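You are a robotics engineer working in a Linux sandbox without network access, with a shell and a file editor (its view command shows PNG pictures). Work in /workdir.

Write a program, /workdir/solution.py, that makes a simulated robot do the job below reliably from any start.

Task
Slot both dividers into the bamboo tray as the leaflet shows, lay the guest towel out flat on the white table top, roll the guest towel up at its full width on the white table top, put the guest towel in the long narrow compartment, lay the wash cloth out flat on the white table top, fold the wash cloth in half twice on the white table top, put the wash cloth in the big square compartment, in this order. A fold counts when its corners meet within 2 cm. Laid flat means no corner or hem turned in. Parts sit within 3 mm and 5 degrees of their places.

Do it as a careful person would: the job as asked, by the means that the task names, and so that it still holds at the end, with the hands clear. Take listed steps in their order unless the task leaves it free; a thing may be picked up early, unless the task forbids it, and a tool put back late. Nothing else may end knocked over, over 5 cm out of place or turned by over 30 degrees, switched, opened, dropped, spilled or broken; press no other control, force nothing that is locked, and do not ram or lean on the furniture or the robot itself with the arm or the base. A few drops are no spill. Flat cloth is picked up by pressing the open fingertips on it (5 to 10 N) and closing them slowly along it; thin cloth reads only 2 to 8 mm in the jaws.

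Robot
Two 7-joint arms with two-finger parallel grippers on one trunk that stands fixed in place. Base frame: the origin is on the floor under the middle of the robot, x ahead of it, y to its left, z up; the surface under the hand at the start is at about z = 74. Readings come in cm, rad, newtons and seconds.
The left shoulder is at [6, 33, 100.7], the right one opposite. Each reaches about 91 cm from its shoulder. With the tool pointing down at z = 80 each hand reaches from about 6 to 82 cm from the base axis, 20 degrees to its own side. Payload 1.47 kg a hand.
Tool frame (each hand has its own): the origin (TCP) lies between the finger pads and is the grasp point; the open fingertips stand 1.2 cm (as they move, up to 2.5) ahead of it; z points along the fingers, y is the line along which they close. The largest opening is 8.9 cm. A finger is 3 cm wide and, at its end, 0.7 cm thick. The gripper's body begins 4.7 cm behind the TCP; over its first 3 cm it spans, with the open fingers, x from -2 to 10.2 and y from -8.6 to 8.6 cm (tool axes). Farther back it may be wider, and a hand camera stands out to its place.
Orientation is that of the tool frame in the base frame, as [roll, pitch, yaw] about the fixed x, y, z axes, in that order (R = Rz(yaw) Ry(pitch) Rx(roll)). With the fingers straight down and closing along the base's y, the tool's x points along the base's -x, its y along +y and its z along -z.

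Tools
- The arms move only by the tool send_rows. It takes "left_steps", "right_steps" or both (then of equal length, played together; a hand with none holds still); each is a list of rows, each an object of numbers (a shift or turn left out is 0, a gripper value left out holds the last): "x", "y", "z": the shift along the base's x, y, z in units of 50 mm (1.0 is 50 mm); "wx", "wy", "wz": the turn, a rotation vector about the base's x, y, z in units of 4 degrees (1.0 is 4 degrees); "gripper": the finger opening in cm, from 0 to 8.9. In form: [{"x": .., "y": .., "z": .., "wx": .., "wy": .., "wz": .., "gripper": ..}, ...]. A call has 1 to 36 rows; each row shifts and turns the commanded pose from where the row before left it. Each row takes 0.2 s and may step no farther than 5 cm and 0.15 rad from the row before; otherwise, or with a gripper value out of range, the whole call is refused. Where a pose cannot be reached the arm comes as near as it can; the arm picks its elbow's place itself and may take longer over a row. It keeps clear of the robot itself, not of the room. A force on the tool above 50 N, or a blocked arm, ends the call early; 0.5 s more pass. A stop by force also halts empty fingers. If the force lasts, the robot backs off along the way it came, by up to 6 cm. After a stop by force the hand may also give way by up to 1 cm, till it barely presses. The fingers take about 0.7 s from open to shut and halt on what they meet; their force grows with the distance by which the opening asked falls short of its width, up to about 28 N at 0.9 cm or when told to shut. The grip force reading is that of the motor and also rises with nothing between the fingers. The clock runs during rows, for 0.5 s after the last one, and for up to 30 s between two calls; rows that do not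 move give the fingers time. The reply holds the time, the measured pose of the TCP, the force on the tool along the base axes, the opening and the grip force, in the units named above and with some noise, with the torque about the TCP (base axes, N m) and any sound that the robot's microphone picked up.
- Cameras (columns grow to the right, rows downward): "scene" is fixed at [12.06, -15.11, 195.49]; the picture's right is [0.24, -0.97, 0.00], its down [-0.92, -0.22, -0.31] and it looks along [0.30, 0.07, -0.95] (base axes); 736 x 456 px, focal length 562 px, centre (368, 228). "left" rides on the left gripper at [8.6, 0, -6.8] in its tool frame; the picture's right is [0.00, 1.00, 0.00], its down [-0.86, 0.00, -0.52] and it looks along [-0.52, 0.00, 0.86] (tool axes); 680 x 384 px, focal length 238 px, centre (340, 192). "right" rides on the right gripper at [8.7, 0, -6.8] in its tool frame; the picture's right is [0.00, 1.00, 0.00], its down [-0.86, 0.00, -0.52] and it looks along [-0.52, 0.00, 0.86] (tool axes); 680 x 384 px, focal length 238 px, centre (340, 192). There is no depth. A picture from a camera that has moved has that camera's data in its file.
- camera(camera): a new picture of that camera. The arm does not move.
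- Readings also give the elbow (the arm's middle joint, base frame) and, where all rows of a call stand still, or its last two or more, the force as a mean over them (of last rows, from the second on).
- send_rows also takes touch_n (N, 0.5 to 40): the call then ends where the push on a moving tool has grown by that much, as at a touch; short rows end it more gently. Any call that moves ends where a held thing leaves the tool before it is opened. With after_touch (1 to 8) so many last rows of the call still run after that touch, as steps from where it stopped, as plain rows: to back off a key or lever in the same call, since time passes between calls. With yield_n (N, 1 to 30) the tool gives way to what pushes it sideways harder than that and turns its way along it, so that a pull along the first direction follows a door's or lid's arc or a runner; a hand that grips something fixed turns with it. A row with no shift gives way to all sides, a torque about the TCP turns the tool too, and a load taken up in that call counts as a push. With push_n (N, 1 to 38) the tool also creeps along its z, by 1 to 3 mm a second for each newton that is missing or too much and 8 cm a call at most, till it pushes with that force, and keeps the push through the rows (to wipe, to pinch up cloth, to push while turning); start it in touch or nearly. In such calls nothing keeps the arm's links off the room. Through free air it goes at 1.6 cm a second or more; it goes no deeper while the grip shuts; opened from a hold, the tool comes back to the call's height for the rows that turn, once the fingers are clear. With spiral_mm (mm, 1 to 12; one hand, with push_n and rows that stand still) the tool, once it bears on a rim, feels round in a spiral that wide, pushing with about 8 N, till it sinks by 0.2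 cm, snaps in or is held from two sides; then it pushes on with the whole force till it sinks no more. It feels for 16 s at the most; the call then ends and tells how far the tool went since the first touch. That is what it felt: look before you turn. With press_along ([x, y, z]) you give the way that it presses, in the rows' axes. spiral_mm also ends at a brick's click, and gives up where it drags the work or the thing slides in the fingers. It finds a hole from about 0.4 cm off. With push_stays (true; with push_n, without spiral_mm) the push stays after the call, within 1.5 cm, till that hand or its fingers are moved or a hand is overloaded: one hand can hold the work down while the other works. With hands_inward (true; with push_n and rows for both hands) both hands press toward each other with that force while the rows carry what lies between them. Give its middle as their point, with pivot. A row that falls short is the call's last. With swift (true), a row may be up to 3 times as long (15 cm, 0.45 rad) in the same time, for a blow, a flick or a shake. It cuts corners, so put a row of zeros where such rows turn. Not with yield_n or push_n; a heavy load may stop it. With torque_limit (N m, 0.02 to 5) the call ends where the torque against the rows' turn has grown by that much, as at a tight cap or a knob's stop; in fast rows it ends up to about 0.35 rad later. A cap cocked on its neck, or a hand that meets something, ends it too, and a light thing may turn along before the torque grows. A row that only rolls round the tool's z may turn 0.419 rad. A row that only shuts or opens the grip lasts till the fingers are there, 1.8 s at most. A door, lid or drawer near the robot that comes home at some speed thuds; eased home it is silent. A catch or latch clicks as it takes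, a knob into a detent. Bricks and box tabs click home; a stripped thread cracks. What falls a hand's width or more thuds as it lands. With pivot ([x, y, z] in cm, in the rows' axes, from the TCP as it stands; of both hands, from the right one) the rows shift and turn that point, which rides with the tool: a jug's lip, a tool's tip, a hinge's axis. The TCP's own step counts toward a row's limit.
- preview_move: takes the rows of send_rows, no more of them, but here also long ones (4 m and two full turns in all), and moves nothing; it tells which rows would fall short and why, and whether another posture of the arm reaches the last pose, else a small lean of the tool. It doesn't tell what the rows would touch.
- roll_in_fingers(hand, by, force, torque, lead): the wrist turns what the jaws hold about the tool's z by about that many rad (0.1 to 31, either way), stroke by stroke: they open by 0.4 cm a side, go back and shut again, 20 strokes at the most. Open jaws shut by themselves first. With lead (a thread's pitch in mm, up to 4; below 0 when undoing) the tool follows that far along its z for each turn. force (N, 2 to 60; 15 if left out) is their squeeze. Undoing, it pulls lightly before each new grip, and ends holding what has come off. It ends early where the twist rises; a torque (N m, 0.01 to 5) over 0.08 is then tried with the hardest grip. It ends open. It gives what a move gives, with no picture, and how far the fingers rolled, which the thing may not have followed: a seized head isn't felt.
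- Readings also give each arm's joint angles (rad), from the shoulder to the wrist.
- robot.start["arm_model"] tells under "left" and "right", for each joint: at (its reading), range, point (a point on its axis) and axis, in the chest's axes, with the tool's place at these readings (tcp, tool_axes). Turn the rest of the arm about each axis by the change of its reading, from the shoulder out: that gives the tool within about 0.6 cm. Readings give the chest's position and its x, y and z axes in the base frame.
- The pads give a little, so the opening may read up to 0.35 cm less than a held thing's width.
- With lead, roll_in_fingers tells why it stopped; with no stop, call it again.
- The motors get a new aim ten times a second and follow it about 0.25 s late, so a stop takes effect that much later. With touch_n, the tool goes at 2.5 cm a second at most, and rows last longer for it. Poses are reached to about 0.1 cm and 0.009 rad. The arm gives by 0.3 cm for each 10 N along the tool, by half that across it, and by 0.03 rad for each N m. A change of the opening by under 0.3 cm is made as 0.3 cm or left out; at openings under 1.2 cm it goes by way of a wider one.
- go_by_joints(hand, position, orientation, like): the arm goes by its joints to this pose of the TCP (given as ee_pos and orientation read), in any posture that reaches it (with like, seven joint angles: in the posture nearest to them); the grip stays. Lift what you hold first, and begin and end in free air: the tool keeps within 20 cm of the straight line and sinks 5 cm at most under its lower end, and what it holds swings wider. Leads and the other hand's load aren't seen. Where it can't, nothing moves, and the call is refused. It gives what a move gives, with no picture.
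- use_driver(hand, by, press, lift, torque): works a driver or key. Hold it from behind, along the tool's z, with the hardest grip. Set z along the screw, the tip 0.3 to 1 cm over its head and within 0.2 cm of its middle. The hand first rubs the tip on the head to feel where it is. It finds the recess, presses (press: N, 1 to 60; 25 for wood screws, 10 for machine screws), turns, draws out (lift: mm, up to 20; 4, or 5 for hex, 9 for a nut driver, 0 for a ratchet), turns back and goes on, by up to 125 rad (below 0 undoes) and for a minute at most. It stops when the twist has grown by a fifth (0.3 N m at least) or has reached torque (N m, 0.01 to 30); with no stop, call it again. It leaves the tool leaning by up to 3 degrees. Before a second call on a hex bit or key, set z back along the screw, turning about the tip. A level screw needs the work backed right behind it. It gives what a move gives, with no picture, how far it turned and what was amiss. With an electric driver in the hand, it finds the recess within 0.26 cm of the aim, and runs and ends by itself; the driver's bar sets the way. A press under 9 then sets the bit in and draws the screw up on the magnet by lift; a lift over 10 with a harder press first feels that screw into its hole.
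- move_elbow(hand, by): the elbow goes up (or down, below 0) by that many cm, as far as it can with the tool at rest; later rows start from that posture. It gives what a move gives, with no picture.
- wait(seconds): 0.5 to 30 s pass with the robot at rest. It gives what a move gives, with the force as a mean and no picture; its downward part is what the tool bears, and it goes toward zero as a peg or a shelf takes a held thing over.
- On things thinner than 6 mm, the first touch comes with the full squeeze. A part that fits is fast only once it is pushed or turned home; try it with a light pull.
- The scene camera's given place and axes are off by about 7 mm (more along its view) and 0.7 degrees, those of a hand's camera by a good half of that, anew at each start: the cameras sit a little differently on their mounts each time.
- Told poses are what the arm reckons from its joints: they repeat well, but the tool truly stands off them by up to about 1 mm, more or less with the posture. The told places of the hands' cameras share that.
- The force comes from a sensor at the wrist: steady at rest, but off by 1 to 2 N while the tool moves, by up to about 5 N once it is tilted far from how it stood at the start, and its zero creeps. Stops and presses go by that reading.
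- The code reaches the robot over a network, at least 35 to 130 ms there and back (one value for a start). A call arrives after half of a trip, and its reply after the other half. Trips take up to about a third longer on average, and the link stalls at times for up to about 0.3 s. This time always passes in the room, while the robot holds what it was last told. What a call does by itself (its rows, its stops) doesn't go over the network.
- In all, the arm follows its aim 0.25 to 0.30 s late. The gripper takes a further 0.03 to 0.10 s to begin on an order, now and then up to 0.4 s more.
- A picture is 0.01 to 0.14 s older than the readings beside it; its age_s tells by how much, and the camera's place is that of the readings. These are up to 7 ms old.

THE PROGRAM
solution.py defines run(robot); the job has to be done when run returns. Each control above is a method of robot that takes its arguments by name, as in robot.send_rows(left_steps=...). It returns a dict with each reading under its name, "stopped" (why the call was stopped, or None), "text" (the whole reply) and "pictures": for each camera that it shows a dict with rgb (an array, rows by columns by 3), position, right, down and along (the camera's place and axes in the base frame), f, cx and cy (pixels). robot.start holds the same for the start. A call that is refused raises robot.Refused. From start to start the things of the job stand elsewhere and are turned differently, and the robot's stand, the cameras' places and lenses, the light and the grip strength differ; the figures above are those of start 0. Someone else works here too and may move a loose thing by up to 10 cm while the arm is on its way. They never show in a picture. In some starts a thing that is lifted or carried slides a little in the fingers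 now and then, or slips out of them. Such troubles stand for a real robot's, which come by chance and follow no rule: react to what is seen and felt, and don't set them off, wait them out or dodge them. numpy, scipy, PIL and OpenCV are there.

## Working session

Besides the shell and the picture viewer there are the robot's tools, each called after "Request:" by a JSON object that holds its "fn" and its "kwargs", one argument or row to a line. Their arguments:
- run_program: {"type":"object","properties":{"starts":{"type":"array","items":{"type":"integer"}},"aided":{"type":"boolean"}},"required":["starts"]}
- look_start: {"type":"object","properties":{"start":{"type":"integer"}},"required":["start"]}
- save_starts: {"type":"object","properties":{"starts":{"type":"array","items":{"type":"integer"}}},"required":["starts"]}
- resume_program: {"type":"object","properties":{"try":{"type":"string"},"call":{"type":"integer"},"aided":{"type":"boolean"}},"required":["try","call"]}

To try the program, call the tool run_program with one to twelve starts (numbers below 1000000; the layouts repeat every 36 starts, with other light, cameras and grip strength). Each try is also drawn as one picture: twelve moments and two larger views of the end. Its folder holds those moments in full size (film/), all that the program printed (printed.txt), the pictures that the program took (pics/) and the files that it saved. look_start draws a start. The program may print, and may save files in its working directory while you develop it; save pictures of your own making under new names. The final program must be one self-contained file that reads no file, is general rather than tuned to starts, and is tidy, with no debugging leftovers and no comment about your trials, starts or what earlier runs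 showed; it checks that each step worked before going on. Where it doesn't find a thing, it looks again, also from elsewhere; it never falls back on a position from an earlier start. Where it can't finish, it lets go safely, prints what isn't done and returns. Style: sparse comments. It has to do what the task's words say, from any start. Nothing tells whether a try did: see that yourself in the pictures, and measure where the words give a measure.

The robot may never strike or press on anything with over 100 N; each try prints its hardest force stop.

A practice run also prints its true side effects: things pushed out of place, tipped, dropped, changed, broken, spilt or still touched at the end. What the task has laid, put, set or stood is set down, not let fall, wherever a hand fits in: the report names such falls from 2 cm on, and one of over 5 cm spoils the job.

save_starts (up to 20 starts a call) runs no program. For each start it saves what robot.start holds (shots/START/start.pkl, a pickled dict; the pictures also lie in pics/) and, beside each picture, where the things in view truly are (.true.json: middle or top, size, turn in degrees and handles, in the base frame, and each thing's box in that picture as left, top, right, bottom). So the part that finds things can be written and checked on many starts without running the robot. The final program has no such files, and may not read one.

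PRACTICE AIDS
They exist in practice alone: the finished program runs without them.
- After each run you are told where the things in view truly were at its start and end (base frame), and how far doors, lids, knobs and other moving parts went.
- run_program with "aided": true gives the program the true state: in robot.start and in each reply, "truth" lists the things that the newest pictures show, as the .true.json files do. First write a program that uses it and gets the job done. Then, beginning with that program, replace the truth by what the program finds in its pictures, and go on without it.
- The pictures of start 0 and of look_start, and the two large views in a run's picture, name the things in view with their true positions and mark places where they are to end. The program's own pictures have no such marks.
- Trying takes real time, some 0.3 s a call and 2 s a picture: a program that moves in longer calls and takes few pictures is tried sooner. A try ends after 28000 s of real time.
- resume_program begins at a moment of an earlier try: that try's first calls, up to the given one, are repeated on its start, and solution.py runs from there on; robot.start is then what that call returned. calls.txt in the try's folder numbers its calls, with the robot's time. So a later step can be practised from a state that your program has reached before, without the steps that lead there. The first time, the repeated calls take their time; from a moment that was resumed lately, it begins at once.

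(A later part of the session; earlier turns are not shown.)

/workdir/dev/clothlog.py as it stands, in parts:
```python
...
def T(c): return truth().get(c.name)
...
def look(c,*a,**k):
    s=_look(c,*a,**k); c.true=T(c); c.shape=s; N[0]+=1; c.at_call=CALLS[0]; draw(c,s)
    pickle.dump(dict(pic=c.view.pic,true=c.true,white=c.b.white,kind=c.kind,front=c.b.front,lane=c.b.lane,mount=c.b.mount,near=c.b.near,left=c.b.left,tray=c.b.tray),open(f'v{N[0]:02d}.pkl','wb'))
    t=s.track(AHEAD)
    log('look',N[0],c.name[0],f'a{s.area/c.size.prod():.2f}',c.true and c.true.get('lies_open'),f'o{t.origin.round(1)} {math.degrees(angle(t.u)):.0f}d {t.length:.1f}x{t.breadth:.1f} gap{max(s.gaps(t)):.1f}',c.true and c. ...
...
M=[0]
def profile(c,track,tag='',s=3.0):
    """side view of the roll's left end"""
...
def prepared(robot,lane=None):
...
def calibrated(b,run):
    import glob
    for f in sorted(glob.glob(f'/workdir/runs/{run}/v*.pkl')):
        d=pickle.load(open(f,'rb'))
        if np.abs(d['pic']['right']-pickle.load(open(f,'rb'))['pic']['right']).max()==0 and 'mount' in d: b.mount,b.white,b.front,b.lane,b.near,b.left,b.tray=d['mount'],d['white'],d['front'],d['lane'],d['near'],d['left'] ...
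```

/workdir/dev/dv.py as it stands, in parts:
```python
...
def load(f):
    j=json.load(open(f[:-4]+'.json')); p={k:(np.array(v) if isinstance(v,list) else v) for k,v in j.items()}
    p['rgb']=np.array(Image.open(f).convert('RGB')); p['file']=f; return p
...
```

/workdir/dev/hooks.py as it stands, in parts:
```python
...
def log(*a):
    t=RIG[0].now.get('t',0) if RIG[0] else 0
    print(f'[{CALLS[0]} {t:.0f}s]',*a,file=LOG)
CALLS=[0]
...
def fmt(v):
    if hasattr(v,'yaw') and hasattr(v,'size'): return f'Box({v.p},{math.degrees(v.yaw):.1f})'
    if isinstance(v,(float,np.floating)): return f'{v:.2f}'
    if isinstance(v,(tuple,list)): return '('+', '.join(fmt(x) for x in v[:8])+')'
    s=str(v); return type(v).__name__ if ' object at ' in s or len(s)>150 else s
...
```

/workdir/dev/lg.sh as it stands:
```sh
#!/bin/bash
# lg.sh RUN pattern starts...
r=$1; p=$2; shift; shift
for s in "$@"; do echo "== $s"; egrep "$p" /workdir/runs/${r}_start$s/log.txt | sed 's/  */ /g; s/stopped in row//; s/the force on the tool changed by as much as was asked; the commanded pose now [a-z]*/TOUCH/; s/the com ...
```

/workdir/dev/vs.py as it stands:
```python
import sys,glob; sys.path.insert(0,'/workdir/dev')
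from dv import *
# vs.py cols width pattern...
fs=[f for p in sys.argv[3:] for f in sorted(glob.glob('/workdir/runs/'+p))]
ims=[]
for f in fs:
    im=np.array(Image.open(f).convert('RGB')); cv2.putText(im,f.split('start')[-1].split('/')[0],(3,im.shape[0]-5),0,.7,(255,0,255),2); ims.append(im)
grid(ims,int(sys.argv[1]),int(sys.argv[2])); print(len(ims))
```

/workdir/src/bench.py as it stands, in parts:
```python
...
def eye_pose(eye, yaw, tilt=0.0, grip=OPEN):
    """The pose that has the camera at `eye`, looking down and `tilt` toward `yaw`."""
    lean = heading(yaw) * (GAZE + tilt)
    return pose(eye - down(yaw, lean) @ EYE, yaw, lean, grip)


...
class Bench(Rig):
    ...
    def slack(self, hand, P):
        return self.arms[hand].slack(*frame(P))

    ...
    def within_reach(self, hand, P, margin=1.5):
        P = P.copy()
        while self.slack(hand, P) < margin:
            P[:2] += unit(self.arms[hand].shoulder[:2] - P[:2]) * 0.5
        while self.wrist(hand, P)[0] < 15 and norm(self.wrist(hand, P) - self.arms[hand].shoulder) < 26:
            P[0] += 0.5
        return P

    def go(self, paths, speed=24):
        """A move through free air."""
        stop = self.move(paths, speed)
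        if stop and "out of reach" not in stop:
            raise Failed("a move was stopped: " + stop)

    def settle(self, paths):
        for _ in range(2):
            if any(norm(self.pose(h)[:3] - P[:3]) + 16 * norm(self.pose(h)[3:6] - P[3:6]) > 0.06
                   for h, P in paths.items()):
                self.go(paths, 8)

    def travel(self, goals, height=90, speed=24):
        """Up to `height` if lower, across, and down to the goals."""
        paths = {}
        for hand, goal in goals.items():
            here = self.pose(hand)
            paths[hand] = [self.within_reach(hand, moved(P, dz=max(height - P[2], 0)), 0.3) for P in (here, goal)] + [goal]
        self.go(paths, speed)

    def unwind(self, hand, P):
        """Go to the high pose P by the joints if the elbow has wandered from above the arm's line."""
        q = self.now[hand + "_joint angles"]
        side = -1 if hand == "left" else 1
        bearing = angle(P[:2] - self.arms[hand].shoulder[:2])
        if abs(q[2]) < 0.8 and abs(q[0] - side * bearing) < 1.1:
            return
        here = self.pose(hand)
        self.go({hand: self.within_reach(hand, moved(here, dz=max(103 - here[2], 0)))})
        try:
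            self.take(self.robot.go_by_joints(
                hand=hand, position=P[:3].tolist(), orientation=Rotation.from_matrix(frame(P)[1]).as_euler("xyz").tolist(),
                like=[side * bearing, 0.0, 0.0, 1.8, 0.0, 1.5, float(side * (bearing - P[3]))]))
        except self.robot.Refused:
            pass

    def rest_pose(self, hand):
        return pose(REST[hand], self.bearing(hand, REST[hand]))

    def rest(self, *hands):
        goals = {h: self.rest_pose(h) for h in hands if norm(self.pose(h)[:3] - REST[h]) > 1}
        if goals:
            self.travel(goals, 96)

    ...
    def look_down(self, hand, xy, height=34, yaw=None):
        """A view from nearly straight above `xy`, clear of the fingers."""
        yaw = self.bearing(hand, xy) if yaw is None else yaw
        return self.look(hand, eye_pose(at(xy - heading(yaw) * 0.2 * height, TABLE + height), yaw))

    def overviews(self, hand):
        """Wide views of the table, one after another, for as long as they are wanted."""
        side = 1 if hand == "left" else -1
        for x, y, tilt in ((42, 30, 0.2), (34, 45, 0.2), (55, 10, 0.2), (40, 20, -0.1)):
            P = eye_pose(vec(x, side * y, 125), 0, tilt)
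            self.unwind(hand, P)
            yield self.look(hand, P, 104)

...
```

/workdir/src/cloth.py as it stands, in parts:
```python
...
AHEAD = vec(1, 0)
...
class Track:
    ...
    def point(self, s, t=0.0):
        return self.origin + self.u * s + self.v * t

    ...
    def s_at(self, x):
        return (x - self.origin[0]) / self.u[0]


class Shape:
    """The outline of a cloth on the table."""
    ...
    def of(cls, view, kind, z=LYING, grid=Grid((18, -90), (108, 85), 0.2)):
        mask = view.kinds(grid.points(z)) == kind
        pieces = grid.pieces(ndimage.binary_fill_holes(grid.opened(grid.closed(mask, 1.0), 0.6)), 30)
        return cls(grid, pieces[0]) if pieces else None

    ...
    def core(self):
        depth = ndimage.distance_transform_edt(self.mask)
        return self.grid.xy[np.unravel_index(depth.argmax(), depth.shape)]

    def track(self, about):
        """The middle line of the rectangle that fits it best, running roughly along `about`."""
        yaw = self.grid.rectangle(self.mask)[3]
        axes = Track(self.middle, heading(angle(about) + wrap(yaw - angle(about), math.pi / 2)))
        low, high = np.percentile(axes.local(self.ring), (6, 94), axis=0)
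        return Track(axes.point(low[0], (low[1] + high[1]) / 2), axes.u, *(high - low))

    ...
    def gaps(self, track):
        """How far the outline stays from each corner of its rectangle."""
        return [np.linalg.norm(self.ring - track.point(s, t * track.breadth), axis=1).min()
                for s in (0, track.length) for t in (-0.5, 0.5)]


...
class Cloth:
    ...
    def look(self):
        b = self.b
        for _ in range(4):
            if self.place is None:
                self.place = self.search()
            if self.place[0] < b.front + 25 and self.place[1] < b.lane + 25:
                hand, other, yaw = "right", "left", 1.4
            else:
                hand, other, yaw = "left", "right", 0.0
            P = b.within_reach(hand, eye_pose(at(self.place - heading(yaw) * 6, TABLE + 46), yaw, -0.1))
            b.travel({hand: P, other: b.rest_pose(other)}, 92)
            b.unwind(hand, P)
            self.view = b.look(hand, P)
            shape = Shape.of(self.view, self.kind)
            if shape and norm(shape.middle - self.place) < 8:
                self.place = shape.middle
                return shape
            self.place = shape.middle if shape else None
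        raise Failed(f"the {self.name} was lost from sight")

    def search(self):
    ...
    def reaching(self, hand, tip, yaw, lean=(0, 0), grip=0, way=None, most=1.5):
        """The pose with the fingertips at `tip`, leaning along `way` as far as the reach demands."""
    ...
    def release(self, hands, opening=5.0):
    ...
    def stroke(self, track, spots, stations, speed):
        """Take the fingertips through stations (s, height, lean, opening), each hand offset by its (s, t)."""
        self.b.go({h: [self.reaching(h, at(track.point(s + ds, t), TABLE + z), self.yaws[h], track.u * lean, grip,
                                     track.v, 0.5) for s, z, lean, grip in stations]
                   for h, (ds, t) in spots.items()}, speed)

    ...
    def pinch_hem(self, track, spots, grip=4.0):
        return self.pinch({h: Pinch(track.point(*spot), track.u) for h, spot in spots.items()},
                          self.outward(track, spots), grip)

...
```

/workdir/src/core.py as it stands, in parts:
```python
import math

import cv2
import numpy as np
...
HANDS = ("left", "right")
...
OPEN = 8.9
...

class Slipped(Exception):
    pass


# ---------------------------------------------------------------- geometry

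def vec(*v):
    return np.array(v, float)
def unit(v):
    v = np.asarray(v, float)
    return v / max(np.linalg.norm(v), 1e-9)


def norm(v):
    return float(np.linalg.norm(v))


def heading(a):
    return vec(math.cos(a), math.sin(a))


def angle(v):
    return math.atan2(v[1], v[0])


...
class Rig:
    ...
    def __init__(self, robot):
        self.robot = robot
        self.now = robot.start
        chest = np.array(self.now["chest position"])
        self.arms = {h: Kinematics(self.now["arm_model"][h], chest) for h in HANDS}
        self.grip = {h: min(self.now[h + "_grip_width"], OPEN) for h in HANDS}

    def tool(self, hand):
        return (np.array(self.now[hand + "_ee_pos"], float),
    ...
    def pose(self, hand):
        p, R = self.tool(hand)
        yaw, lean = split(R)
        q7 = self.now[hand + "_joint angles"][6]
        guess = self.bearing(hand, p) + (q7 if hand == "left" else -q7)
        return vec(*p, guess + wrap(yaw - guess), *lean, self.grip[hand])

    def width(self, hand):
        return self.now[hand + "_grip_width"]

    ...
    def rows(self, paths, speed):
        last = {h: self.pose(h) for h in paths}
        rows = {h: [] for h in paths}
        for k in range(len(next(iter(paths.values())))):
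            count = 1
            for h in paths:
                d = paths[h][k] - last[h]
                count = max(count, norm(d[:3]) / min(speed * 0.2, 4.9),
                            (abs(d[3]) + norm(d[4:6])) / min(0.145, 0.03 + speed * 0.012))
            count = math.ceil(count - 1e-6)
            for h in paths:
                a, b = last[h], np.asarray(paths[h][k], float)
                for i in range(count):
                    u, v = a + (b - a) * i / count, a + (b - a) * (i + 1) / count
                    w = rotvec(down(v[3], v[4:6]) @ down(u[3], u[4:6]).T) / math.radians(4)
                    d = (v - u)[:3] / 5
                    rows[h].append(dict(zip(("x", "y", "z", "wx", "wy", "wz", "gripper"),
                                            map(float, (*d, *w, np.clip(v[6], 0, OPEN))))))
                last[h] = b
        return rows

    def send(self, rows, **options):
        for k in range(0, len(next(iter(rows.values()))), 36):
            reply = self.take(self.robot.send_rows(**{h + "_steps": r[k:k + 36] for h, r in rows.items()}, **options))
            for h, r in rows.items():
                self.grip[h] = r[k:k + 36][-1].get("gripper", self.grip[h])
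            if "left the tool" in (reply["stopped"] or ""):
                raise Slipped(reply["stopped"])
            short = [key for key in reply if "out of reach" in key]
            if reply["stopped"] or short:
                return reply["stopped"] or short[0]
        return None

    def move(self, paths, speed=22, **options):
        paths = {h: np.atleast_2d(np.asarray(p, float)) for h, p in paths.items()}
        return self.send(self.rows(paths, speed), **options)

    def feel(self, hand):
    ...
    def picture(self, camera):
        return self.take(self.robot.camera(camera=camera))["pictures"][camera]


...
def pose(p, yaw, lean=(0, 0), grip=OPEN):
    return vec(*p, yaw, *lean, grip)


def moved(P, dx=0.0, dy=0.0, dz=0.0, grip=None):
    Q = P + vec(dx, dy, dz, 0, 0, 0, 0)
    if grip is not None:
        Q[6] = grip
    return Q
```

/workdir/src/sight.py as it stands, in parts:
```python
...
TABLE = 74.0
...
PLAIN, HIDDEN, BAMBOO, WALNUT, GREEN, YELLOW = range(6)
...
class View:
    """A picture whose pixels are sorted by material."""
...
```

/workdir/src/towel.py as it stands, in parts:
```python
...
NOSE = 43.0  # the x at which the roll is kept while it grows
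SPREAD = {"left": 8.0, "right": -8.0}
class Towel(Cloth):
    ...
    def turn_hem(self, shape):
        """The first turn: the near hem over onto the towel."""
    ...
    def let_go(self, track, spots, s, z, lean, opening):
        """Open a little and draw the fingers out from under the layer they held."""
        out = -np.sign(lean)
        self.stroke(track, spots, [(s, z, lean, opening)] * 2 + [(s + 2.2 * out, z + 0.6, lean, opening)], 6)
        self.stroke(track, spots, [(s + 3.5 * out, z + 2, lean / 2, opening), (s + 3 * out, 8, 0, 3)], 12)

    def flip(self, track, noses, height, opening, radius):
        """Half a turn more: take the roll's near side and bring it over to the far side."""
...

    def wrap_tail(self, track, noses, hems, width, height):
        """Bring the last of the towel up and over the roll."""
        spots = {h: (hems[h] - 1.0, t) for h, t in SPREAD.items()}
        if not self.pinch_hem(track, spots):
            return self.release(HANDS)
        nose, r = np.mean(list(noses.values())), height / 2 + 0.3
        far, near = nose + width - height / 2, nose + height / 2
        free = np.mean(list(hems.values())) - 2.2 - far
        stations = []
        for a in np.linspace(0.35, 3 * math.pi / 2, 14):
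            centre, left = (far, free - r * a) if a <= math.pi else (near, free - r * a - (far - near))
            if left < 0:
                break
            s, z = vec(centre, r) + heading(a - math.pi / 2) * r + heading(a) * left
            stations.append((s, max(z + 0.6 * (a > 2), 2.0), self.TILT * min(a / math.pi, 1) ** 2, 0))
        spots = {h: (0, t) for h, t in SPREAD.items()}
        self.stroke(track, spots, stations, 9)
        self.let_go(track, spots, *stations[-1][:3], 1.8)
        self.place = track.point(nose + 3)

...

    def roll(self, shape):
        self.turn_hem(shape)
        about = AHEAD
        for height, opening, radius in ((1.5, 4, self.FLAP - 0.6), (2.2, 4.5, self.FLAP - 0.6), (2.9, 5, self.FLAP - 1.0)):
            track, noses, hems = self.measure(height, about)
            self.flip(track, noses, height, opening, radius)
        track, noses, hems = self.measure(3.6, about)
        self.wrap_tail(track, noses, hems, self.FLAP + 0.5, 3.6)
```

```bash
cd /workdir; cat runs/037_start634/log.txt | grep -v STOP| sed 's/array//g; s/  */ /g' | cut -c1-200
```

```text
[5 293s] --- rest 28 y26 nose43 [-0.7 -0.5 -0.1 2.2 -0.1 1.4 -0.1] [ 1.6 0.4 -2.7 2.2 0.2 1.4 -0.4] 0.0
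[6 298s] 0.44 None [-0.5 -0.7 0.5 2.9 0.7 0.5 1. ] [ 2.1 1.2 -1.5 1.7 1. 1.1 2.1] 0.44
[7 301s] 0.44 None [ 0.4 -0.2 -0.3 3. 0.6 -0.2 1.1] [ 2.1 1.3 -1.3 1.8 1.1 0.9 2.1] 0.44
[8 304s] -0.6 None [-0.4 0.6 0.5 1.7 -0.2 1.5 1.7] [ 0.9 1.3 -0.8 0.8 1.3 1.8 1.9] 0.7
[9 306s] 0 None [-0.5 0.1 0.5 2.3 -0.1 0.8 1.6] [ 1.4 1.2 -1.2 1.1 1. 1.4 2. ] 0.01
[13 317s] --- rest 28 y26 nose46 [-0.5 -0.5 -0.3 2.2 -0.1 1.4 -0.1] [ 1.7 0.4 -2.7 2.1 0.2 1.4 -0.4] 0.0
[14 322s] 0.44 None [-0.3 -0.5 0.4 2.8 0.5 0.4 1.2] [ 2. 1.4 -1.7 1.6 1.3 1.3 2. ] 0.44
[15 325s] 0.44 None [ 0.3 -0.1 -0.3 3. 0.1 -0.2 1.4] [ 2.1 1.6 -1.5 1.7 1.4 1.1 2. ] 0.44
[16 328s] -0.6 None [-0. 0.7 0. 1.6 -0. 1.5 1.6] [ 0.9 1.4 -1. 0.7 1.7 1.8 1.9] 0.77
[17 331s] 0 None [-0. 0.1 0. 2.2 0. 0.8 1.5] [ 1.3 1.3 -1.4 0.9 1.3 1.6 2. ] 0.0
[21 341s] --- rest 28 y18 nose43 [-0.4 -0.5 -0.4 2.2 -0.2 1.4 -0. ] [ 1.6 0.4 -2.7 2.1 0.2 1.4 -0.4] 0.0
[22 346s] 0.44 None [-0.2 -0.7 0.6 2.9 0.5 0.4 1.5] [ 2.3 1.2 -1.6 2. 1. 1. 1.9] 0.43
[23 348s] 0.44 None [-0.3 -0.2 0.8 3. 0.5 -0.2 1.5] [ 2.2 1.3 -1.4 2.1 1.2 0.8 1.9] 0.44
[24 350s] -0.6 None [-0.5 0.7 0.7 1.7 -0.3 1.5 2. ] [ 0.9 1.3 -0.9 0.8 1.2 1.9 1.9] 0.61
[25 353s] 0 None [-0.8 0.1 1. 2.3 -0.2 0.8 1.9] [ 1.6 1.1 -1.3 1.5 1. 1.4 1.8] 0.0
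[29 364s] --- rest 28 y18 nose46 [-0.5 -0.5 -0.3 2.2 -0.1 1.4 -0.1] [ 1.7 0.4 -2.7 2.2 0.2 1.4 -0.4] 0.01
[30 369s] 0.44 None [-0.4 -0.6 0.7 2.8 0.5 0.4 1.4] [ 2.1 1.5 -1.7 1.9 1.3 1.3 1.8] 0.44
[31 371s] 0.44 None [-0.8 -0.1 1.2 2.9 0.4 -0.2 1.5] [ 2.2 1.5 -1.5 2. 1.4 1. 1.8] 0.44
[32 374s] -0.6 None [-0.5 0.8 0.8 1.6 -0.4 1.6 2. ] [ 0.9 1.3 -1. 0.8 1.4 1.9 1.8] 0.65
[33 376s] 0 None [-0.8 0.3 1. 2.2 -0.4 0.8 2. ] [ 1.5 1.2 -1.4 1.3 1.2 1.5 1.8] 0.0
[37 387s] --- rest 28 y10 nose44 [-0.6 -0.5 -0.3 2.2 -0.1 1.4 -0.1] [ 1.6 0.4 -2.7 2.1 0.2 1.4 -0.4] 0.0
[38 391s] 0.44 None [-0.4 -0.6 0.9 2.8 0.6 0.5 1.6] [ 2.3 1.3 -1.7 2.2 1.2 1.1 1.7] 0.44
[39 392s] 0.44 None [-0.9 -0.3 1.5 2.9 0.5 -0.1 1.8] [ 2.3 1.3 -1.4 2.3 1.4 0.9 1.6] 0.44
[40 395s] -0.6 None [-2.3 -0.8 2.3 1.6 0.6 1.6 1.5] [ 1. 1.2 -1.1 1. 1.1 2. 1.7] 0.6
[41 397s] 0 None [-1.7 -0.4 2. 2.2 0.4 0.9 1.6] [ 1.6 1.1 -1.4 1.7 1.1 1.4 1.6] 0.0
[45 408s] --- rest 44 y26 nose43 [-0.5 -0. -0.2 1.8 -0. 1.4 -0.2] [ 1.7 0.4 -2.7 2.1 0.2 1.4 -0.4] 0.01
[46 414s] 0.44 None [-0.3 -0.7 0.3 2.9 0.5 0.5 1.2] [ 2.1 1.2 -1.5 1.7 1. 1.1 2.1] 0.44
[47 416s] 0.44 None [ 0.5 -0.2 -0.3 3. 0.7 -0.2 1. ] [ 2.1 1.3 -1.3 1.8 1.1 0.9 2.1] 0.44
[48 418s] -0.6 None [-0.5 0.6 0.5 1.7 -0.3 1.5 1.8] [ 0.9 1.3 -0.8 0.8 1.4 1.8 1.9] 0.7
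[49 420s] 0 None [-0.7 0.1 0.6 2.3 -0.1 0.8 1.6] [ 1.4 1.2 -1.2 1.1 1. 1.4 2. ] 0.0
[53 431s] --- rest 44 y26 nose46 [-0.5 -0. -0.1 1.8 -0. 1.4 -0.2] [ 1.6 0.4 -2.7 2.2 0.2 1.4 -0.4] 0.0
[54 436s] 0.44 None [-0.3 -0.5 0.3 2.8 0.4 0.4 1.3] [ 2. 1.4 -1.7 1.6 1.3 1.3 2. ] 0.44
[55 438s] 0.44 None [ 0.6 -0.1 -0.5 2.9 0.5 -0.2 1.2] [ 2.1 1.6 -1.5 1.7 1.4 1.1 2. ] 0.44
[56 441s] -0.6 None [-0.1 0.7 0.1 1.6 -0.1 1.5 1.6] [ 0.9 1.4 -1. 0.7 1.7 1.8 1.9] 0.77
[57 444s] 0 None [-0.2 0.2 0.1 2.2 -0. 0.8 1.6] [ 1.3 1.4 -1.5 0.9 1.3 1.6 2. ] 0.0
[61 454s] --- rest 44 y18 nose43 [-0.4 -0. -0.2 1.8 -0. 1.4 -0.2] [ 1.7 0.4 -2.7 2.2 0.2 1.4 -0.4] 0.0
[62 459s] 0.44 None [-0.2 -0.7 0.6 2.9 0.5 0.4 1.5] [ 2.3 1.1 -1.6 2. 1. 1. 1.9] 0.44
[63 461s] 0.44 None [-0.3 -0.2 0.8 3. 0.5 -0.2 1.5] [ 2.2 1.2 -1.3 2.1 1.2 0.8 1.9] 0.44
[64 463s] -0.6 None [-0.5 0.7 0.8 1.7 -0.3 1.5 2. ] [ 0.9 1.2 -0.9 0.8 1.1 1.9 1.9] 0.61
[65 466s] 0 None [-0.8 0.1 1. 2.3 -0.2 0.8 1.9] [ 1.6 1. -1.2 1.5 1. 1.3 1.8] 0.0
[69 475s] --- rest 44 y18 nose46 [-0.6 -0. -0. 1.8 -0. 1.4 -0.2] [ 1.7 0.4 -2.7 2.2 0.2 1.4 -0.4] 0.0
[70 480s] 0.44 None [-0.4 -0.6 0.7 2.8 0.6 0.4 1.4] [ 2.1 1.5 -1.8 1.9 1.3 1.3 1.8] 0.44
[71 482s] 0.44 None [-0.8 -0.1 1.2 2.9 0.4 -0.1 1.5] [ 2.2 1.5 -1.5 2. 1.4 1. 1.8] 0.44
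[72 485s] -0.6 None [-2.4 -0.8 2.3 1.5 0.5 1.6 1.3] [ 0.9 1.3 -1.1 0.8 1.4 1.9 1.9] 0.64
[73 487s] 0 None [-1.9 -0.4 2. 2.2 0.4 0.9 1.4] [ 1.5 1.2 -1.4 1.3 1.2 1.5 1.8] 0.01
[77 498s] --- rest 44 y10 nose44 [-0.5 -0.1 -0.1 1.8 -0. 1.4 -0.2] [ 1.7 0.4 -2.7 2.2 0.2 1.4 -0.4] 0.0
[78 503s] 0.44 None [-0.2 -0.6 0.8 2.8 0.5 0.4 1.7] [ 2.3 1.3 -1.7 2.2 1.2 1.1 1.7] 0.44
[79 505s] 0.44 None [-0.8 -0.2 1.5 2.9 0.3 -0.1 2. ] [ 2.3 1.4 -1.5 2.3 1.4 0.9 1.6] 0.44
[80 508s] -0.6 None [-2.3 -0.8 2.4 1.6 0.6 1.6 1.5] [ 1. 1.2 -1.1 1. 1.1 2. 1.7] 0.6
[81 510s] 0 None [-1.8 -0.3 2.1 2.2 0.4 0.8 1.6] [ 1.7 1.1 -1.4 1.7 1.1 1.4 1.6] 0.0
```

```bash
cd /workdir; python - <<'E'
import re
p='src/core.py'; s=open(p).read()
s=s.replace('''        rows = {h: [] for h in paths}
        for k in range(len(next(iter(paths.values())))):''','''        rows, legs = {h: [] for h in paths}, []
        for k in range(len(next(iter(paths.values())))):''')
s=s.replace('''            count = math.ceil(count - 1e-6)
''','''            count = math.ceil(count - 1e-6)
            legs += [k] * count
''')
s=s.replace('''                last[h] = b
        return rows
''','''                last[h] = b
        return rows, legs
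''')
s=s.replace('''            short = [key for key in reply if "out of reach" in key]
            if reply["stopped"] or short:
                return reply["stopped"] or short[0]
        return None
''','''            short = re.search(r"out of reach[^:]*: row (\\d+)", reply["text"])
            if reply["stopped"] or short:
                self.short_row = k + int(short[1]) - 1 if short else None
                return reply["stopped"] or "out of reach"
        return None
''')
s=s.replace('''        paths = {h: np.atleast_2d(np.asarray(p, float)) for h, p in paths.items()}
        return self.send(self.rows(paths, speed), **options)
''','''        return self.send(self.rows({h: np.atleast_2d(p) for h, p in paths.items()}, speed)[0], **options)

    def go(self, paths, speed=24):
        """A move that should meet nothing. A waypoint out of reach is passed as nearly as may be."""
        paths = {h: np.atleast_2d(p) for h, p in paths.items()}
        while len(next(iter(paths.values()))):
            rows, legs = self.rows(paths, speed)
            stop = self.send(rows)
            if not stop:
                return
            if "out of reach" not in stop:
                raise Blocked(stop)
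            paths = {h: p[legs[self.short_row] + 1:] for h, p in paths.items()}
''')
s=s.replace('''class Slipped(Exception):
    pass
''','''class Slipped(Exception):
    pass


class Blocked(Exception):
    pass
''')
s=s.replace("import math\n","import math\nimport re\n",1)
s=s.replace('''        self.grip = {h: min(self.now[h + "_grip_width"], OPEN) for h in HANDS}
''','''        self.grip = {h: min(self.now[h + "_grip_width"], OPEN) for h in HANDS}
        self.short_row = None
''')
open(p,'w').write(s)
p='src/bench.py'; s=open(p).read()
a=s.index('    def go(self'); b=s.index('    def settle')
s=s[:a]+s[b:]
s=s.replace('''if abs(q[2]) < 0.8 and abs(q[0] - side * bearing) < 1.1:''','''if abs(q[2]) < 0.8 and abs(q[0] - side * bearing) < 1.1 and abs(q[4]) < 1.5:''')
open(p,'w').write(s)
E
python - <<'E'
import sys,glob,pickle; sys.path[:0]=['/workdir/src','/workdir/dev']
from cloth import *
for f in sorted(glob.glob('/workdir/runs/03[2-5]_start*/v*.pkl')):
    d=pickle.load(open(f,'rb'))
    if d['kind']!=GREEN or not d['true'] or d['true']['lies_open']<0.93 or 'mount' not in d: continue
    v=View(d['pic'],d['white']['right'],d['mount']['right']); s=Shape.of(v,GREEN); t=s.track(AHEAD)
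    c=np.array(d['true']['own_corners']); 
    print(f[14:],d['true']['lies_open'],d['true']['top_z'],f'a{s.area/27.6/39.6:.3f} {t.length:.1f}x{t.breadth:.1f} gaps',np.round(s.gaps(t),1),'sides',np.linalg.norm(c-np.roll(c,1,0),axis=1).round(1),'z',c[:,2])
E
```

```text
034_start0/v01.pkl 0.99 75.3 a0.996 39.4x27.5 gaps [0.4 0.8 0.5 0.6] sides [39.6 27.7 38.9 26.8] z [74.3 74.3 75.3 74.3]
035_start454/v05.pkl 1.0 74.7 a1.036 39.9x28.3 gaps [0.5 0.6 0.4 0.6] sides [39.6 27.2 39.4 27.7] z [74.3 74.3 74.3 74.3]
035_start490/v07.pkl 0.99 75.3 a1.006 39.5x27.8 gaps [0.7 0.4 0.3 0.5] sides [38.5 26.9 39.4 27.7] z [75.3 74.8 74.3 74.3]
035_start526/v05.pkl 1.0 76.5 a0.990 27.6x39.4 gaps [2.5 0.6 0.3 0.6] sides [37.4 26.9 37.9 24.1] z [74.3 76.5 75.2 74.3]
035_start526/v06.pkl 0.97 76.8 a0.928 27.5x39.5 gaps [1.1 0.9 0.3 0.8] sides [39.7 26.5 38.5 26.9] z [75.  74.4 74.5 74.3]
035_start526/v07.pkl 1.0 75.0 a0.994 39.7x27.3 gaps [0.5 0.6 0.7 0.5] sides [39.3 27.8 39.4 26.9] z [74.3 74.3 74.3 75. ]
035_start562/v06.pkl 0.94 76.7 a0.936 39.2x27.6 gaps [0.5 0.6 0.1 6. ] sides [27.3 27.6 39.6 26.5] z [74.6 74.9 74.5 75.6]
035_start562/v07.pkl 0.99 75.3 a0.991 38.9x27.8 gaps [0.4 1.  0.6 0.4] sides [38.6 26.8 39.3 27.8] z [75.3 74.5 74.3 74.9]
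035_start562/v08.pkl 0.99 75.1 a0.996 39.1x27.8 gaps [1.1 0.3 0.5 0.3] sides [39.1 26.7 39.3 27.8] z [75.1 74.6 74.3 74.9]
035_start562/v09.pkl 0.93 76.9 a0.922 36.2x27.6 gaps [0.4 0.4 0.6 0.1] sides [33.1 25.9 33.1 27.8] z [76.6 76.9 74.3 74.9]
035_start562/v10.pkl 1.0 75.0 a0.992 39.1x27.7 gaps [0.8 0.2 0.7 0.6] sides [39.1 27.4 39.1 26.9] z [74.9 74.3 74.3 74.9]
035_start562/v11.pkl 1.0 75.1 a0.992 39.1x27.7 gaps [0.7 0.5 0.7 0.5] sides [39.  27.5 39.3 27. ] z [74.9 74.3 74.3 74.9]
035_start562/v12.pkl 1.0 75.1 a0.995 39.4x27.6 gaps [0.6 0.5 1.2 0.3] sides [39.3 27.6 38.2 27.5] z [74.7 74.7 74.3 74.5]
035_start562/v13.pkl 1.0 75.2 a1.002 39.4x27.7 gaps [0.8 0.4 0.6 0.5] sides [39.1 27.  39.4 27.6] z [75.2 74.7 74.3 74.9]
035_start562/v14.pkl 1.0 75.3 a0.998 39.3x27.8 gaps [0.6 1.  0.6 0.3] sides [38.8 26.7 39.6 27.4] z [75.3 74.3 74.3 75. ]
035_start562/v15.pkl 1.0 75.0 a1.001 39.4x27.7 gaps [0.6 0.5 0.7 0.8] sides [39.2 27.6 38.9 27.7] z [74.3 74.4 74.3 74.3]
035_start562/v16.pkl 1.0 75.3 a0.996 39.2x27.7 gaps [0.4 0.4 0.6 0.5] sides [39.1 27.7 39.5 27.3] z [75.  74.4 74.3 74.3]
035_start562/v17.pkl 1.0 75.3 a0.997 39.2x27.7 gaps [0.5 0.5 0.6 0.4] sides [39.5 27.8 39.4 26.8] z [75.  74.4 74.3 74.3]
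035_start562/v18.pkl 0.96 75.2 a0.956 37.6x27.7 gaps [0.8 0.3 0.7 0.2] sides [36.1 27.7 35.2 27.3] z [74.3 74.3 74.3 74.6]
035_start598/v10.pkl 0.94 75.3 a0.942 37.4x27.8 gaps [0.4 1.4 0.5 0.4] sides [35.1 27.6 35.6 26.4] z [74.3 74.3 74.8 75. ]
035_start598/v11.pkl 0.95 75.1 a0.955 37.5x27.9 gaps [0.6 1.1 0.5 0.3] sides [35.4 27.6 35.9 26.5] z [74.3 74.3 74.3 75. ]
035_start598/v12.pkl 1.0 75.2 a1.018 39.9x27.7 gaps [0.6 0.4 0.5 0.4] sides [39.6 27.8 39.3 27.1] z [74.6 75.2 74.5 74.3]
035_start634/v06.pkl 1.0 75.1 a0.996 39.6x27.5 gaps [0.6 0.5 0.7 0.3] sides [39.5 27.6 38.9 27.4] z [74.3 75.1 74.3 74.3]
035_start670/v07.pkl 0.99 75.6 a1.031 39.9x28.2 gaps [0.4 1.  0.2 0.6] sides [38.6 26.6 39.6 27.8] z [75.6 74.6 74.7 74.3]
035_start706/v07.pkl 1.0 75.3 a0.983 38.8x27.6 gaps [0.9 0.5 0.6 0.4] sides [38.6 26.7 39.2 27.7] z [75.3 74.3 74.3 74.3]
```

```bash
cd /workdir; python - <<'E'
p='src/towel.py'; s=open(p).read()
a=s.index('    def roll(self')
s=s[:a]+'''    def roll(self, shape, until=8.5):
        self.turn_hem(shape)
        for turns in range(14):
            track, noses, hems = self.measure(min(1.5 + turns, 4.2), AHEAD)
            if track.length < until:
                return track
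            if turns == 0:
                self.flip(track, noses, 1.5, 4.0, 4.8)
            else:
                self.flip(track, noses, min(1.5 + 0.3 * turns, 2.7), 3.2, 3.8)

    def stow(self, track):
        b = self.b
        middle = track.point(min(track.length / 2, 3.0))
        yaw = b.yaw("right", middle, angle(track.v), math.pi)
        b.travel({"right": self.reaching("right", at(middle, TABLE + 8), yaw, grip=OPEN, way=track.v)}, 90)
        b.go({"right": [self.reaching("right", at(middle, TABLE + z), yaw, grip=g, way=track.v)
                        for z, g in ((0.5, OPEN), (0.4, 7.5), (0.4, 6), (0.4, 4.5), (0.4, 3), (0.4, 3))]}, 10)
        P = b.pose("right")
        goal = b.tray.point(vec(-10.05, 0, 0))
        end = b.yaw("right", goal, b.tray.yaw + math.pi / 2, math.pi)
        b.go({"right": b.within_reach("right", moved(P, dz=18))}, 10)
        self.aloft()
        b.go({"right": pose(at(goal, 95), end, grip=3)}, 16)
        self.aloft()
        P = pose(at(goal, FLOOR + 3.0), end, grip=3)
        b.go({"right": moved(P, dz=8)}, 8)
        b.move({"right": P}, 4, touch_n=6)
        P = b.pose("right")
        b.go({"right": [moved(P, grip=4.5), moved(P, grip=6), moved(P, grip=6), moved(P, dz=10, grip=6)]}, 8)

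    def aloft(self):
        pass
'''
open(p,'w').write(s)
E
cat > solution.py <<'E'
import sys; sys.path[:0]=['/workdir/dev']
from clothlog import *
_m=Towel.measure
def measure(c,h,about):
    r=_m(c,h,about); log('measure',fmt(list(r[1].values())),fmt(list(r[2].values())),getattr(c,'widths',0),np.round(c.b.now['left_joint angles'],1))
    if r[0].length<17: profile(c,r[0],f'{r[0].length:.0f} c{CALLS[0]}')
    return r
Towel.measure=measure
def run(robot):
    b=prepared(robot,4.6); calibrated(b,'033_start0')
    c=Towel(b); c.place=vec(58,19)
    shape=c.look()
    track=c.roll(shape)
    print('OK')
E
```

```text
(no output)
```

Request:
{"fn": "resume_program", "kwargs": {
  "try": "033_start0",
  "call": 218,
  "aided": true
}}

```text
start 0: the program ran to its end; ended at 849 s after 175 calls; force stops 0; side effects: none; picture: runs/038_start0/film.png
truly, at the start (base frame, cm): bamboo tray middle [51.0, -46.8, 76.2], turned 173.0 degrees; long divider middle [62.0, -7.1, 76.9], turned -108.0 degrees; short divider middle [57.7, -5.6, 76.9], turned -108.0 degrees; guest towel middle [42.9, 31.3, 76.1], its own corners [[31.7, 27.8, 74.5], [45.3, 20.8, 76.9], [54.7, 21.0, 74.8], [34.2, 34.5, 78.6]], 29% lying open; white table top top [64.0, -5.0, 74.0], turned -90.0 degrees; long narrow compartment top [61.0, -47.9, 74.6], turned 173.0 degrees; wash cloth middle [69.7, 21.9, 76.0], its own corners [[74.3, 9.0, 74.3], [72.3, 23.0, 74.3], [72.8, 32.5, 74.3], [59.4, 19.0, 74.8]], 32% lying open; big square compartment top [46.8, -39.7, 74.6], turned 173.0 degrees; divider rack middle [59.8, -7.1, 74.9], turned -108.0 degrees; leaflet middle [84.8, -44.9, 87.3], turned -91.0 degrees
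truly, at the end (base frame, cm): bamboo tray middle [51.1, -46.6, 76.2], turned 174.0 degrees; long divider middle [55.8, -47.1, 77.1], turned -96.0 degrees; short divider middle [45.8, -49.8, 77.1], turned 173.0 degrees; guest towel middle [50.6, 18.3, 75.8], its own corners [[50.7, 32.9, 74.3], [56.5, 6.4, 74.3], [51.6, 4.2, 76.9], [47.1, 30.1, 75.7]], 20% lying open; white table top top [64.0, -5.0, 74.0], turned -90.0 degrees; long narrow compartment top [61.1, -47.7, 74.6], turned 174.0 degrees; wash cloth middle [73.7, 51.7, 75.8], its own corners [[86.5, 52.0, 74.7], [73.9, 54.1, 74.3], [63.2, 56.8, 74.3], [77.6, 42.8, 75.0]], 30% lying open; big square compartment top [46.9, -39.5, 74.6], turned 174.0 degrees
OK
```

```bash
cd /workdir; dev/lg.sh 038 . 0; python dev/vs.py 4 1600 '038_start0/p0*.png' '038_start0/v1*g.png'
```

```text
== 0
[4 372s] look 1 g a1.00 0.99 o[35.9 18.1] 0d 39.4x27.5 gap0.8 75.3
[8 393s] pinch [('l', 0.44, 0.0), ('r', 0.84, 0.01)]
[18 413s] look 2 g a0.79 0.8 o[42.1 18.1] 0d 31.3x27.6 gap0.6 75.7
[18 413s] measure (0.20, 0.40) (31.24, 31.30) [0.44, 0.84] [-1. -0.4 0.1 2.2 0. 1.4 -0.2]
[27 446s] look 3 g a0.69 0.7 o[42.6 18.2] 0d 27.1x27.6 gap0.7 76.8
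[27 446s] measure (0.36, 0.44) (27.02, 27.07) [0.56, 0.76] [-2.4 1.2 2.3 2.1 -0.9 1.9 0.7]
[36 481s] look 4 g a0.57 0.57 o[42.7 18.1] -0d 22.1x27.9 gap0.8 77.6
[36 481s] measure (0.39, 0.42) (22.03, 21.95) [0.68, 0.8] [-1.8 1.7 2.5 2. -1.1 2.5 1.]
[45 516s] look 5 g a0.48 0.48 o[43.5 19.1] -5d 19.3x28.2 gap2.2 78.0
[45 516s] measure (0.86, 0.27) (18.03, 19.28) [0.68, 0.8] [-1.9 1.7 2.5 2. -1.1 2.4 1.]
[54 544s] look 6 g a0.38 0.38 o[44. 19.5] -9d 15.5x28.0 gap1.3 78.2
[54 544s] measure (1.56, 0.21) (14.99, 15.52) [1.36, 0.8] [-1.8 1.7 2.5 2. -1.1 2.5 1.]
[70 590s] look 7 g a0.36 0.37 o[45.5 18.6] -7d 14.6x28.1 gap1.6 78.0
[70 590s] measure (0.21, 0.39) (13.91, 14.51) [0.84, 0.8] [-1.9 1.6 2.5 2. -1.1 2.4 1.]
[86 629s] look 8 g a0.34 0.35 o[46.4 18.4] -5d 13.5x28.4 gap1.5 78.3
[86 629s] measure (0.29, 0.29) (12.96, 13.43) [0.88, 0.72] [-1.9 1.6 2.5 2. -1.1 2.4 1.]
[102 668s] look 9 g a0.32 0.32 o[44.4 18.] -1d 12.7x28.5 gap1.6 78.0
[102 668s] measure (0.08, 0.14) (12.04, 12.69) [0.88, 0.76] [-1.9 1.6 2.5 2. -1.1 2.4 1.]
[118 713s] look 10 g a0.26 0.27 o[45.5 17.8] 5d 10.8x28.4 gap1.7 78.3
[118 713s] measure (0.62, -0.07) (10.40, 10.83) [0.76, 0.88] [-1.9 1.6 2.5 2. -1.1 2.4 1.]
[134 752s] look 11 g a0.23 0.24 o[45.7 18.3] 2d 9.1x29.0 gap1.4 78.5
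[134 752s] measure (0.72, -0.05) (9.04, 8.91) [1.08, 0.76] [-1.9 1.6 2.5 2. -1.1 2.4 1.]
[154 798s] look 12 g a0.21 0.22 o[46.8 18.] 5d 8.6x28.7 gap1.8 78.0
[154 798s] measure (1.09, 0.30) (8.18, 8.41) [0.76, 0.88] [-1.9 1.6 2.5 2. -1.1 2.4 1.]
[170 838s] look 13 g a0.20 0.2 o[46.8 18.1] 7d 7.9x29.2 gap1.0 78.0
[170 838s] measure (0.17, -0.24) (7.56, 7.59) [1.0, 0.96] [-1.9 1.6 2.5 2. -1.1 2.4 1.]
12
```

View /workdir/dev/a.png

```text
read_image /workdir/dev/a.png failed: ret.returncode=1, ret.stderr=b'convert: the picture is 6400x4815 pixels; each side may be at most 4096\n'
```

```bash
cd /workdir; python dev/vs.py 4 384 '038_start0/p0*.png' '038_start0/v1*g.png'
```

```text
12
```

View /workdir/dev/a.png

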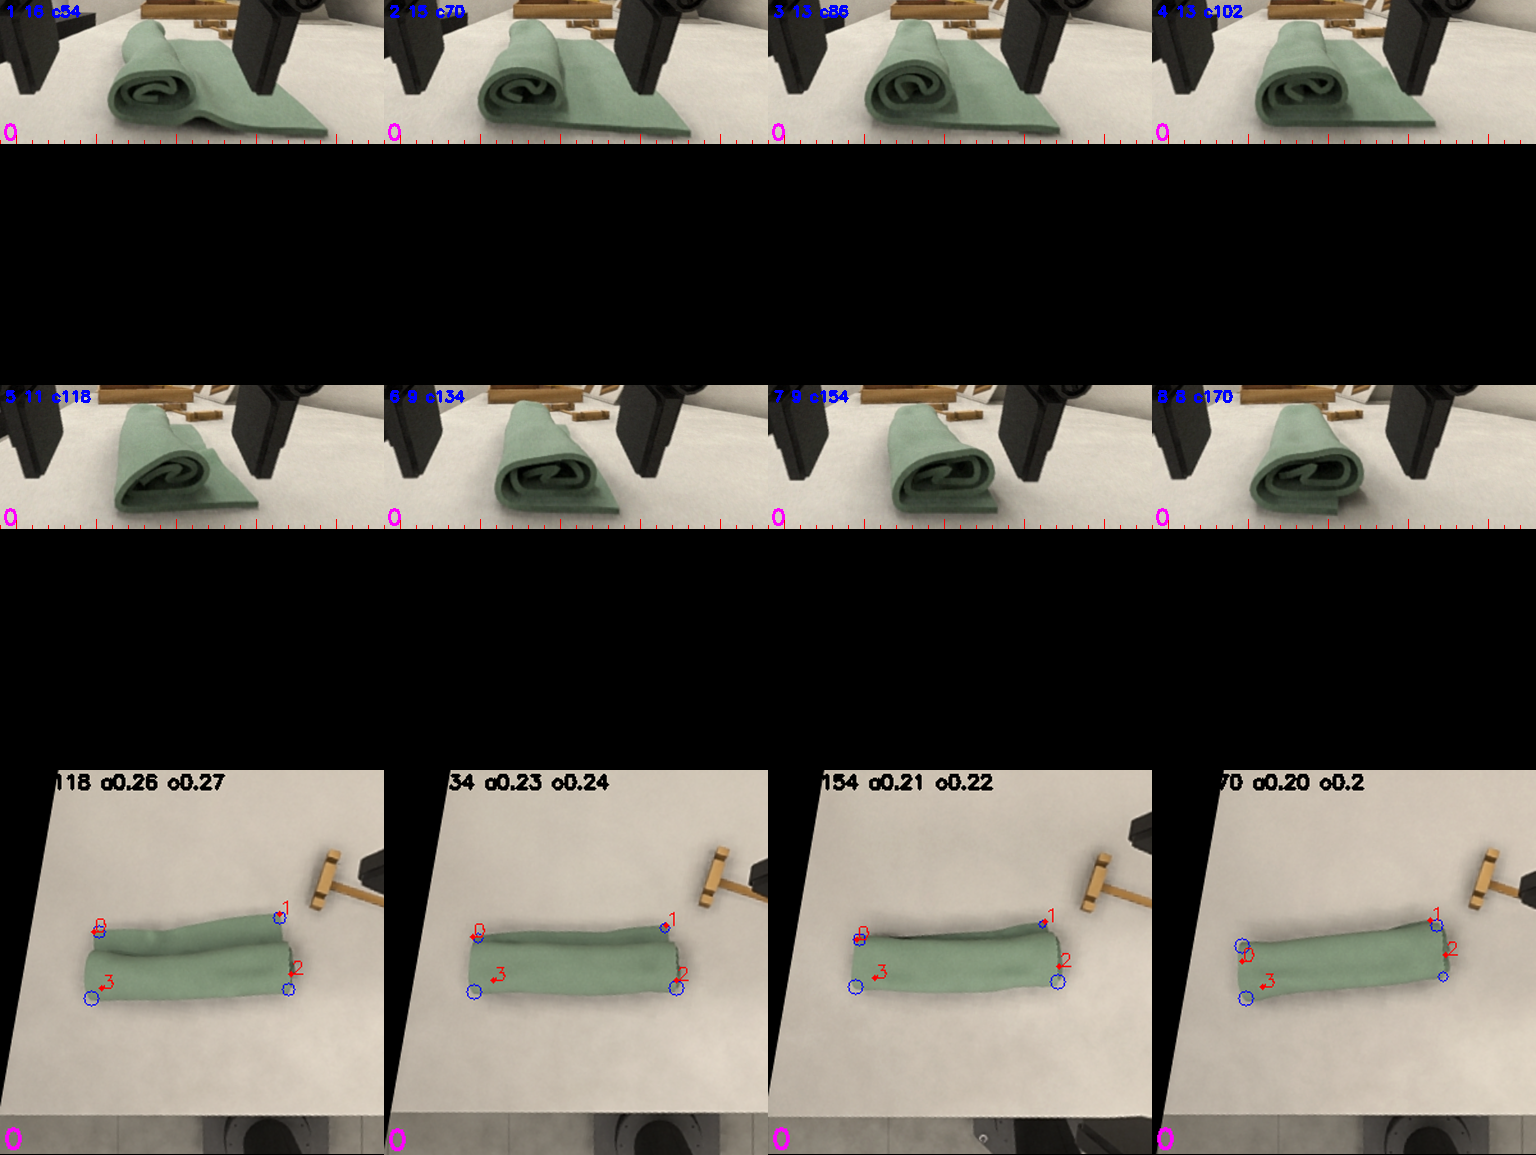

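```bash
cd /workdir; sed -n '1,2p;216,220p;270,276p' runs/038_start0/calls.txt; wc -l runs/038_start0/calls.txt; python - <<'E'
p='src/towel.py'; s=open(p).read()
a=s.index('    def wrap_tail'); b=s.index('    def measure')
s=s[:a]+'''    def wrap_tail(self, track, noses, hems, width=5.3, height=4.2):
        """Bring the last of the towel up and over the roll."""
        spots = {h: (hems[h] - 1.0, t) for h, t in SPREAD.items()}
        if not self.pinch_hem(track, spots):
            return self.release(HANDS)
        nose, r = np.mean(list(noses.values())), height / 2 + 0.3
        hem, shift = np.mean(list(hems.values())), max(track.s_at(NOSE + 4) - nose, 0)
        far, near = nose + width - height / 2, nose + height / 2
        free = hem - 2.2 - far
        stations = [(hem - 1 + shift, 0.8, 0, 0)]
        for a in np.linspace(0.35, 3 * math.pi / 2, 14):
            centre, left = (far, free - r * a) if a <= math.pi else (near, free - r * a - (far - near))
            if left < 0:
                break
            s, z = vec(centre + shift, r) + heading(a - math.pi / 2) * r + heading(a) * left
            stations.append((s, max(z + 0.6 * (a > 2), 2.0), 0.5 * min(a / math.pi, 1) ** 2, 0))
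        spots = {h: (0, t) for h, t in SPREAD.items()}
        self.stroke(track, spots, stations, 9)
        self.let_go(track, spots, *stations[-1][:3], 1.8)
        self.place = track.point(nose + shift + 3)

'''+s[b:]
open(p,'w').write(s)
p='src/cloth.py'; s=open(p).read()
old=s[s.index("            P = b.within_reach(hand, eye_pose(at(self.place"):s.index("            self.view = b.look(hand, P)")]
new='''            P = b.aimed(hand, self.place, yaw)
            b.travel({hand: P, other: b.rest_pose(other)}, 92)
            b.unwind(hand, P)
            b.unwind("left", b.pose("left"))
'''
s=s.replace(old,new)
open(p,'w').write(s)
p='src/bench.py'; s=open(p).read()
s=s.replace('''    def overviews(self''','''    def aimed(self, hand, xy, yaw, height=46):
        """A pose whose camera has all round `xy` in sight, from as nearly above it as the arm reaches."""
        eye = at(xy - heading(yaw) * 6, TABLE + height)
        while True:
            P = eye_pose(eye, yaw, math.atan2((xy - eye[:2]) @ heading(yaw) - 8, height))
            if self.slack(hand, P) > 1.5:
                return self.within_reach(hand, P)
            eye[:2] += unit(self.arms[hand].shoulder[:2] - eye[:2])

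    def overviews(self''')
open(p,'w').write(s)
E
cat > solution.py <<'E'
import sys; sys.path[:0]=['/workdir/dev']
from clothlog import *
def aloft(c):
    b=c.b; pic=b.picture('left'); log('aloft',b.pose('right'),b.width('right'),T(c) and T(c)['own_corners']); M[0]+=1
    Image.fromarray(pic['rgb']).save(f'p{M[0]:02d}.png')
Towel.aloft=aloft
def run(robot):
    b=prepared(robot,4.6); calibrated(b,'033_start0')
    c=Towel(b); c.place=vec(52,19)
    track,noses,hems=c.measure(4.2,AHEAD)
    c.wrap_tail(track,noses,hems); log('wrapped',c.widths)
    track,noses,hems=c.measure(4.2,AHEAD); profile(c,track,'')
    b.rest('left')
    track=Shape.of(c.view,c.kind,TABLE+2.3).track(AHEAD); log('track',track.origin,track.length,track.breadth)
    b.travel({'left':eye_pose(vec(62,45,100),-2.0,0.9)},100)
    c.stow(track)
    goal=b.tray.point(vec(-10.05,0,0))
    v=b.look_down('right',goal[:2],34); Image.fromarray(v.pic['rgb']).save('p09.png')
    v=b.look('right',eye_pose(at(goal[:2]+vec(0,22),95),-1.57,0.7)); Image.fromarray(v.pic['rgb']).save('p10.png')
    log(T(c))
    print('OK')
E
```

```text
1 6.6 s send_rows
2 7.9 s send_rows
216 368.2 s send_rows
217 369.0 s send_rows
218 369.1 s camera
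219 370.4 s send_rows
220 371.6 s send_rows
270 543.1 s send_rows
271 543.9 s send_rows
272 544.0 s camera
273 548.9 s send_rows
274 551.8 s send_rows
275 553.0 s send_rows
276 553.1 s camera
393 runs/038_start0/calls.txt
```

Request:
{"fn": "resume_program", "kwargs": {
  "try": "038_start0",
  "call": 272,
  "aided": true
}}

```text
start 0: the program ran to its end; ended at 645 s after 41 calls; force stops 0; side effects: none; picture: runs/039_start0/film.png
truly, at the start (base frame, cm): bamboo tray middle [51.0, -46.8, 76.2], turned 173.0 degrees; long divider middle [62.0, -7.1, 76.9], turned -108.0 degrees; short divider middle [57.7, -5.6, 76.9], turned -108.0 degrees; guest towel middle [42.9, 31.3, 76.1], its own corners [[31.7, 27.8, 74.5], [45.3, 20.8, 76.9], [54.7, 21.0, 74.8], [34.2, 34.5, 78.6]], 29% lying open; white table top top [64.0, -5.0, 74.0], turned -90.0 degrees; long narrow compartment top [61.0, -47.9, 74.6], turned 173.0 degrees; wash cloth middle [69.7, 21.9, 76.0], its own corners [[74.3, 9.0, 74.3], [72.3, 23.0, 74.3], [72.8, 32.5, 74.3], [59.4, 19.0, 74.8]], 32% lying open; big square compartment top [46.8, -39.7, 74.6], turned 173.0 degrees; divider rack middle [59.8, -7.1, 74.9], turned -108.0 degrees; leaflet middle [84.8, -44.9, 87.3], turned -91.0 degrees
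truly, at the end (base frame, cm): bamboo tray middle [51.1, -46.6, 76.2], turned 174.0 degrees; long divider middle [55.8, -47.1, 77.1], turned -96.0 degrees; short divider middle [45.8, -49.8, 77.1], turned 173.0 degrees; guest towel middle [61.1, -48.0, 76.7], its own corners [[59.8, -34.1, 77.5], [55.4, -59.3, 78.1], [59.3, -61.7, 75.8], [63.5, -35.9, 76.0]], 18% lying open; white table top top [64.0, -5.0, 74.0], turned -90.0 degrees; long narrow compartment top [61.1, -47.7, 74.6], turned 174.0 degrees; wash cloth middle [73.7, 51.7, 75.8], its own corners [[86.5, 52.0, 74.7], [73.9, 54.1, 74.3], [63.2, 56.8, 74.3], [77.6, 42.8, 75.0]], 30% lying open; big square compartment top [46.9, -39.5, 74.6], turned 174.0 degrees; divider rack middle [59.8, -7.1, 74.9], turned -108.0 degrees; leaflet middle [84.8, -44.9, 87.3], turned -91.0 degrees
OK
```

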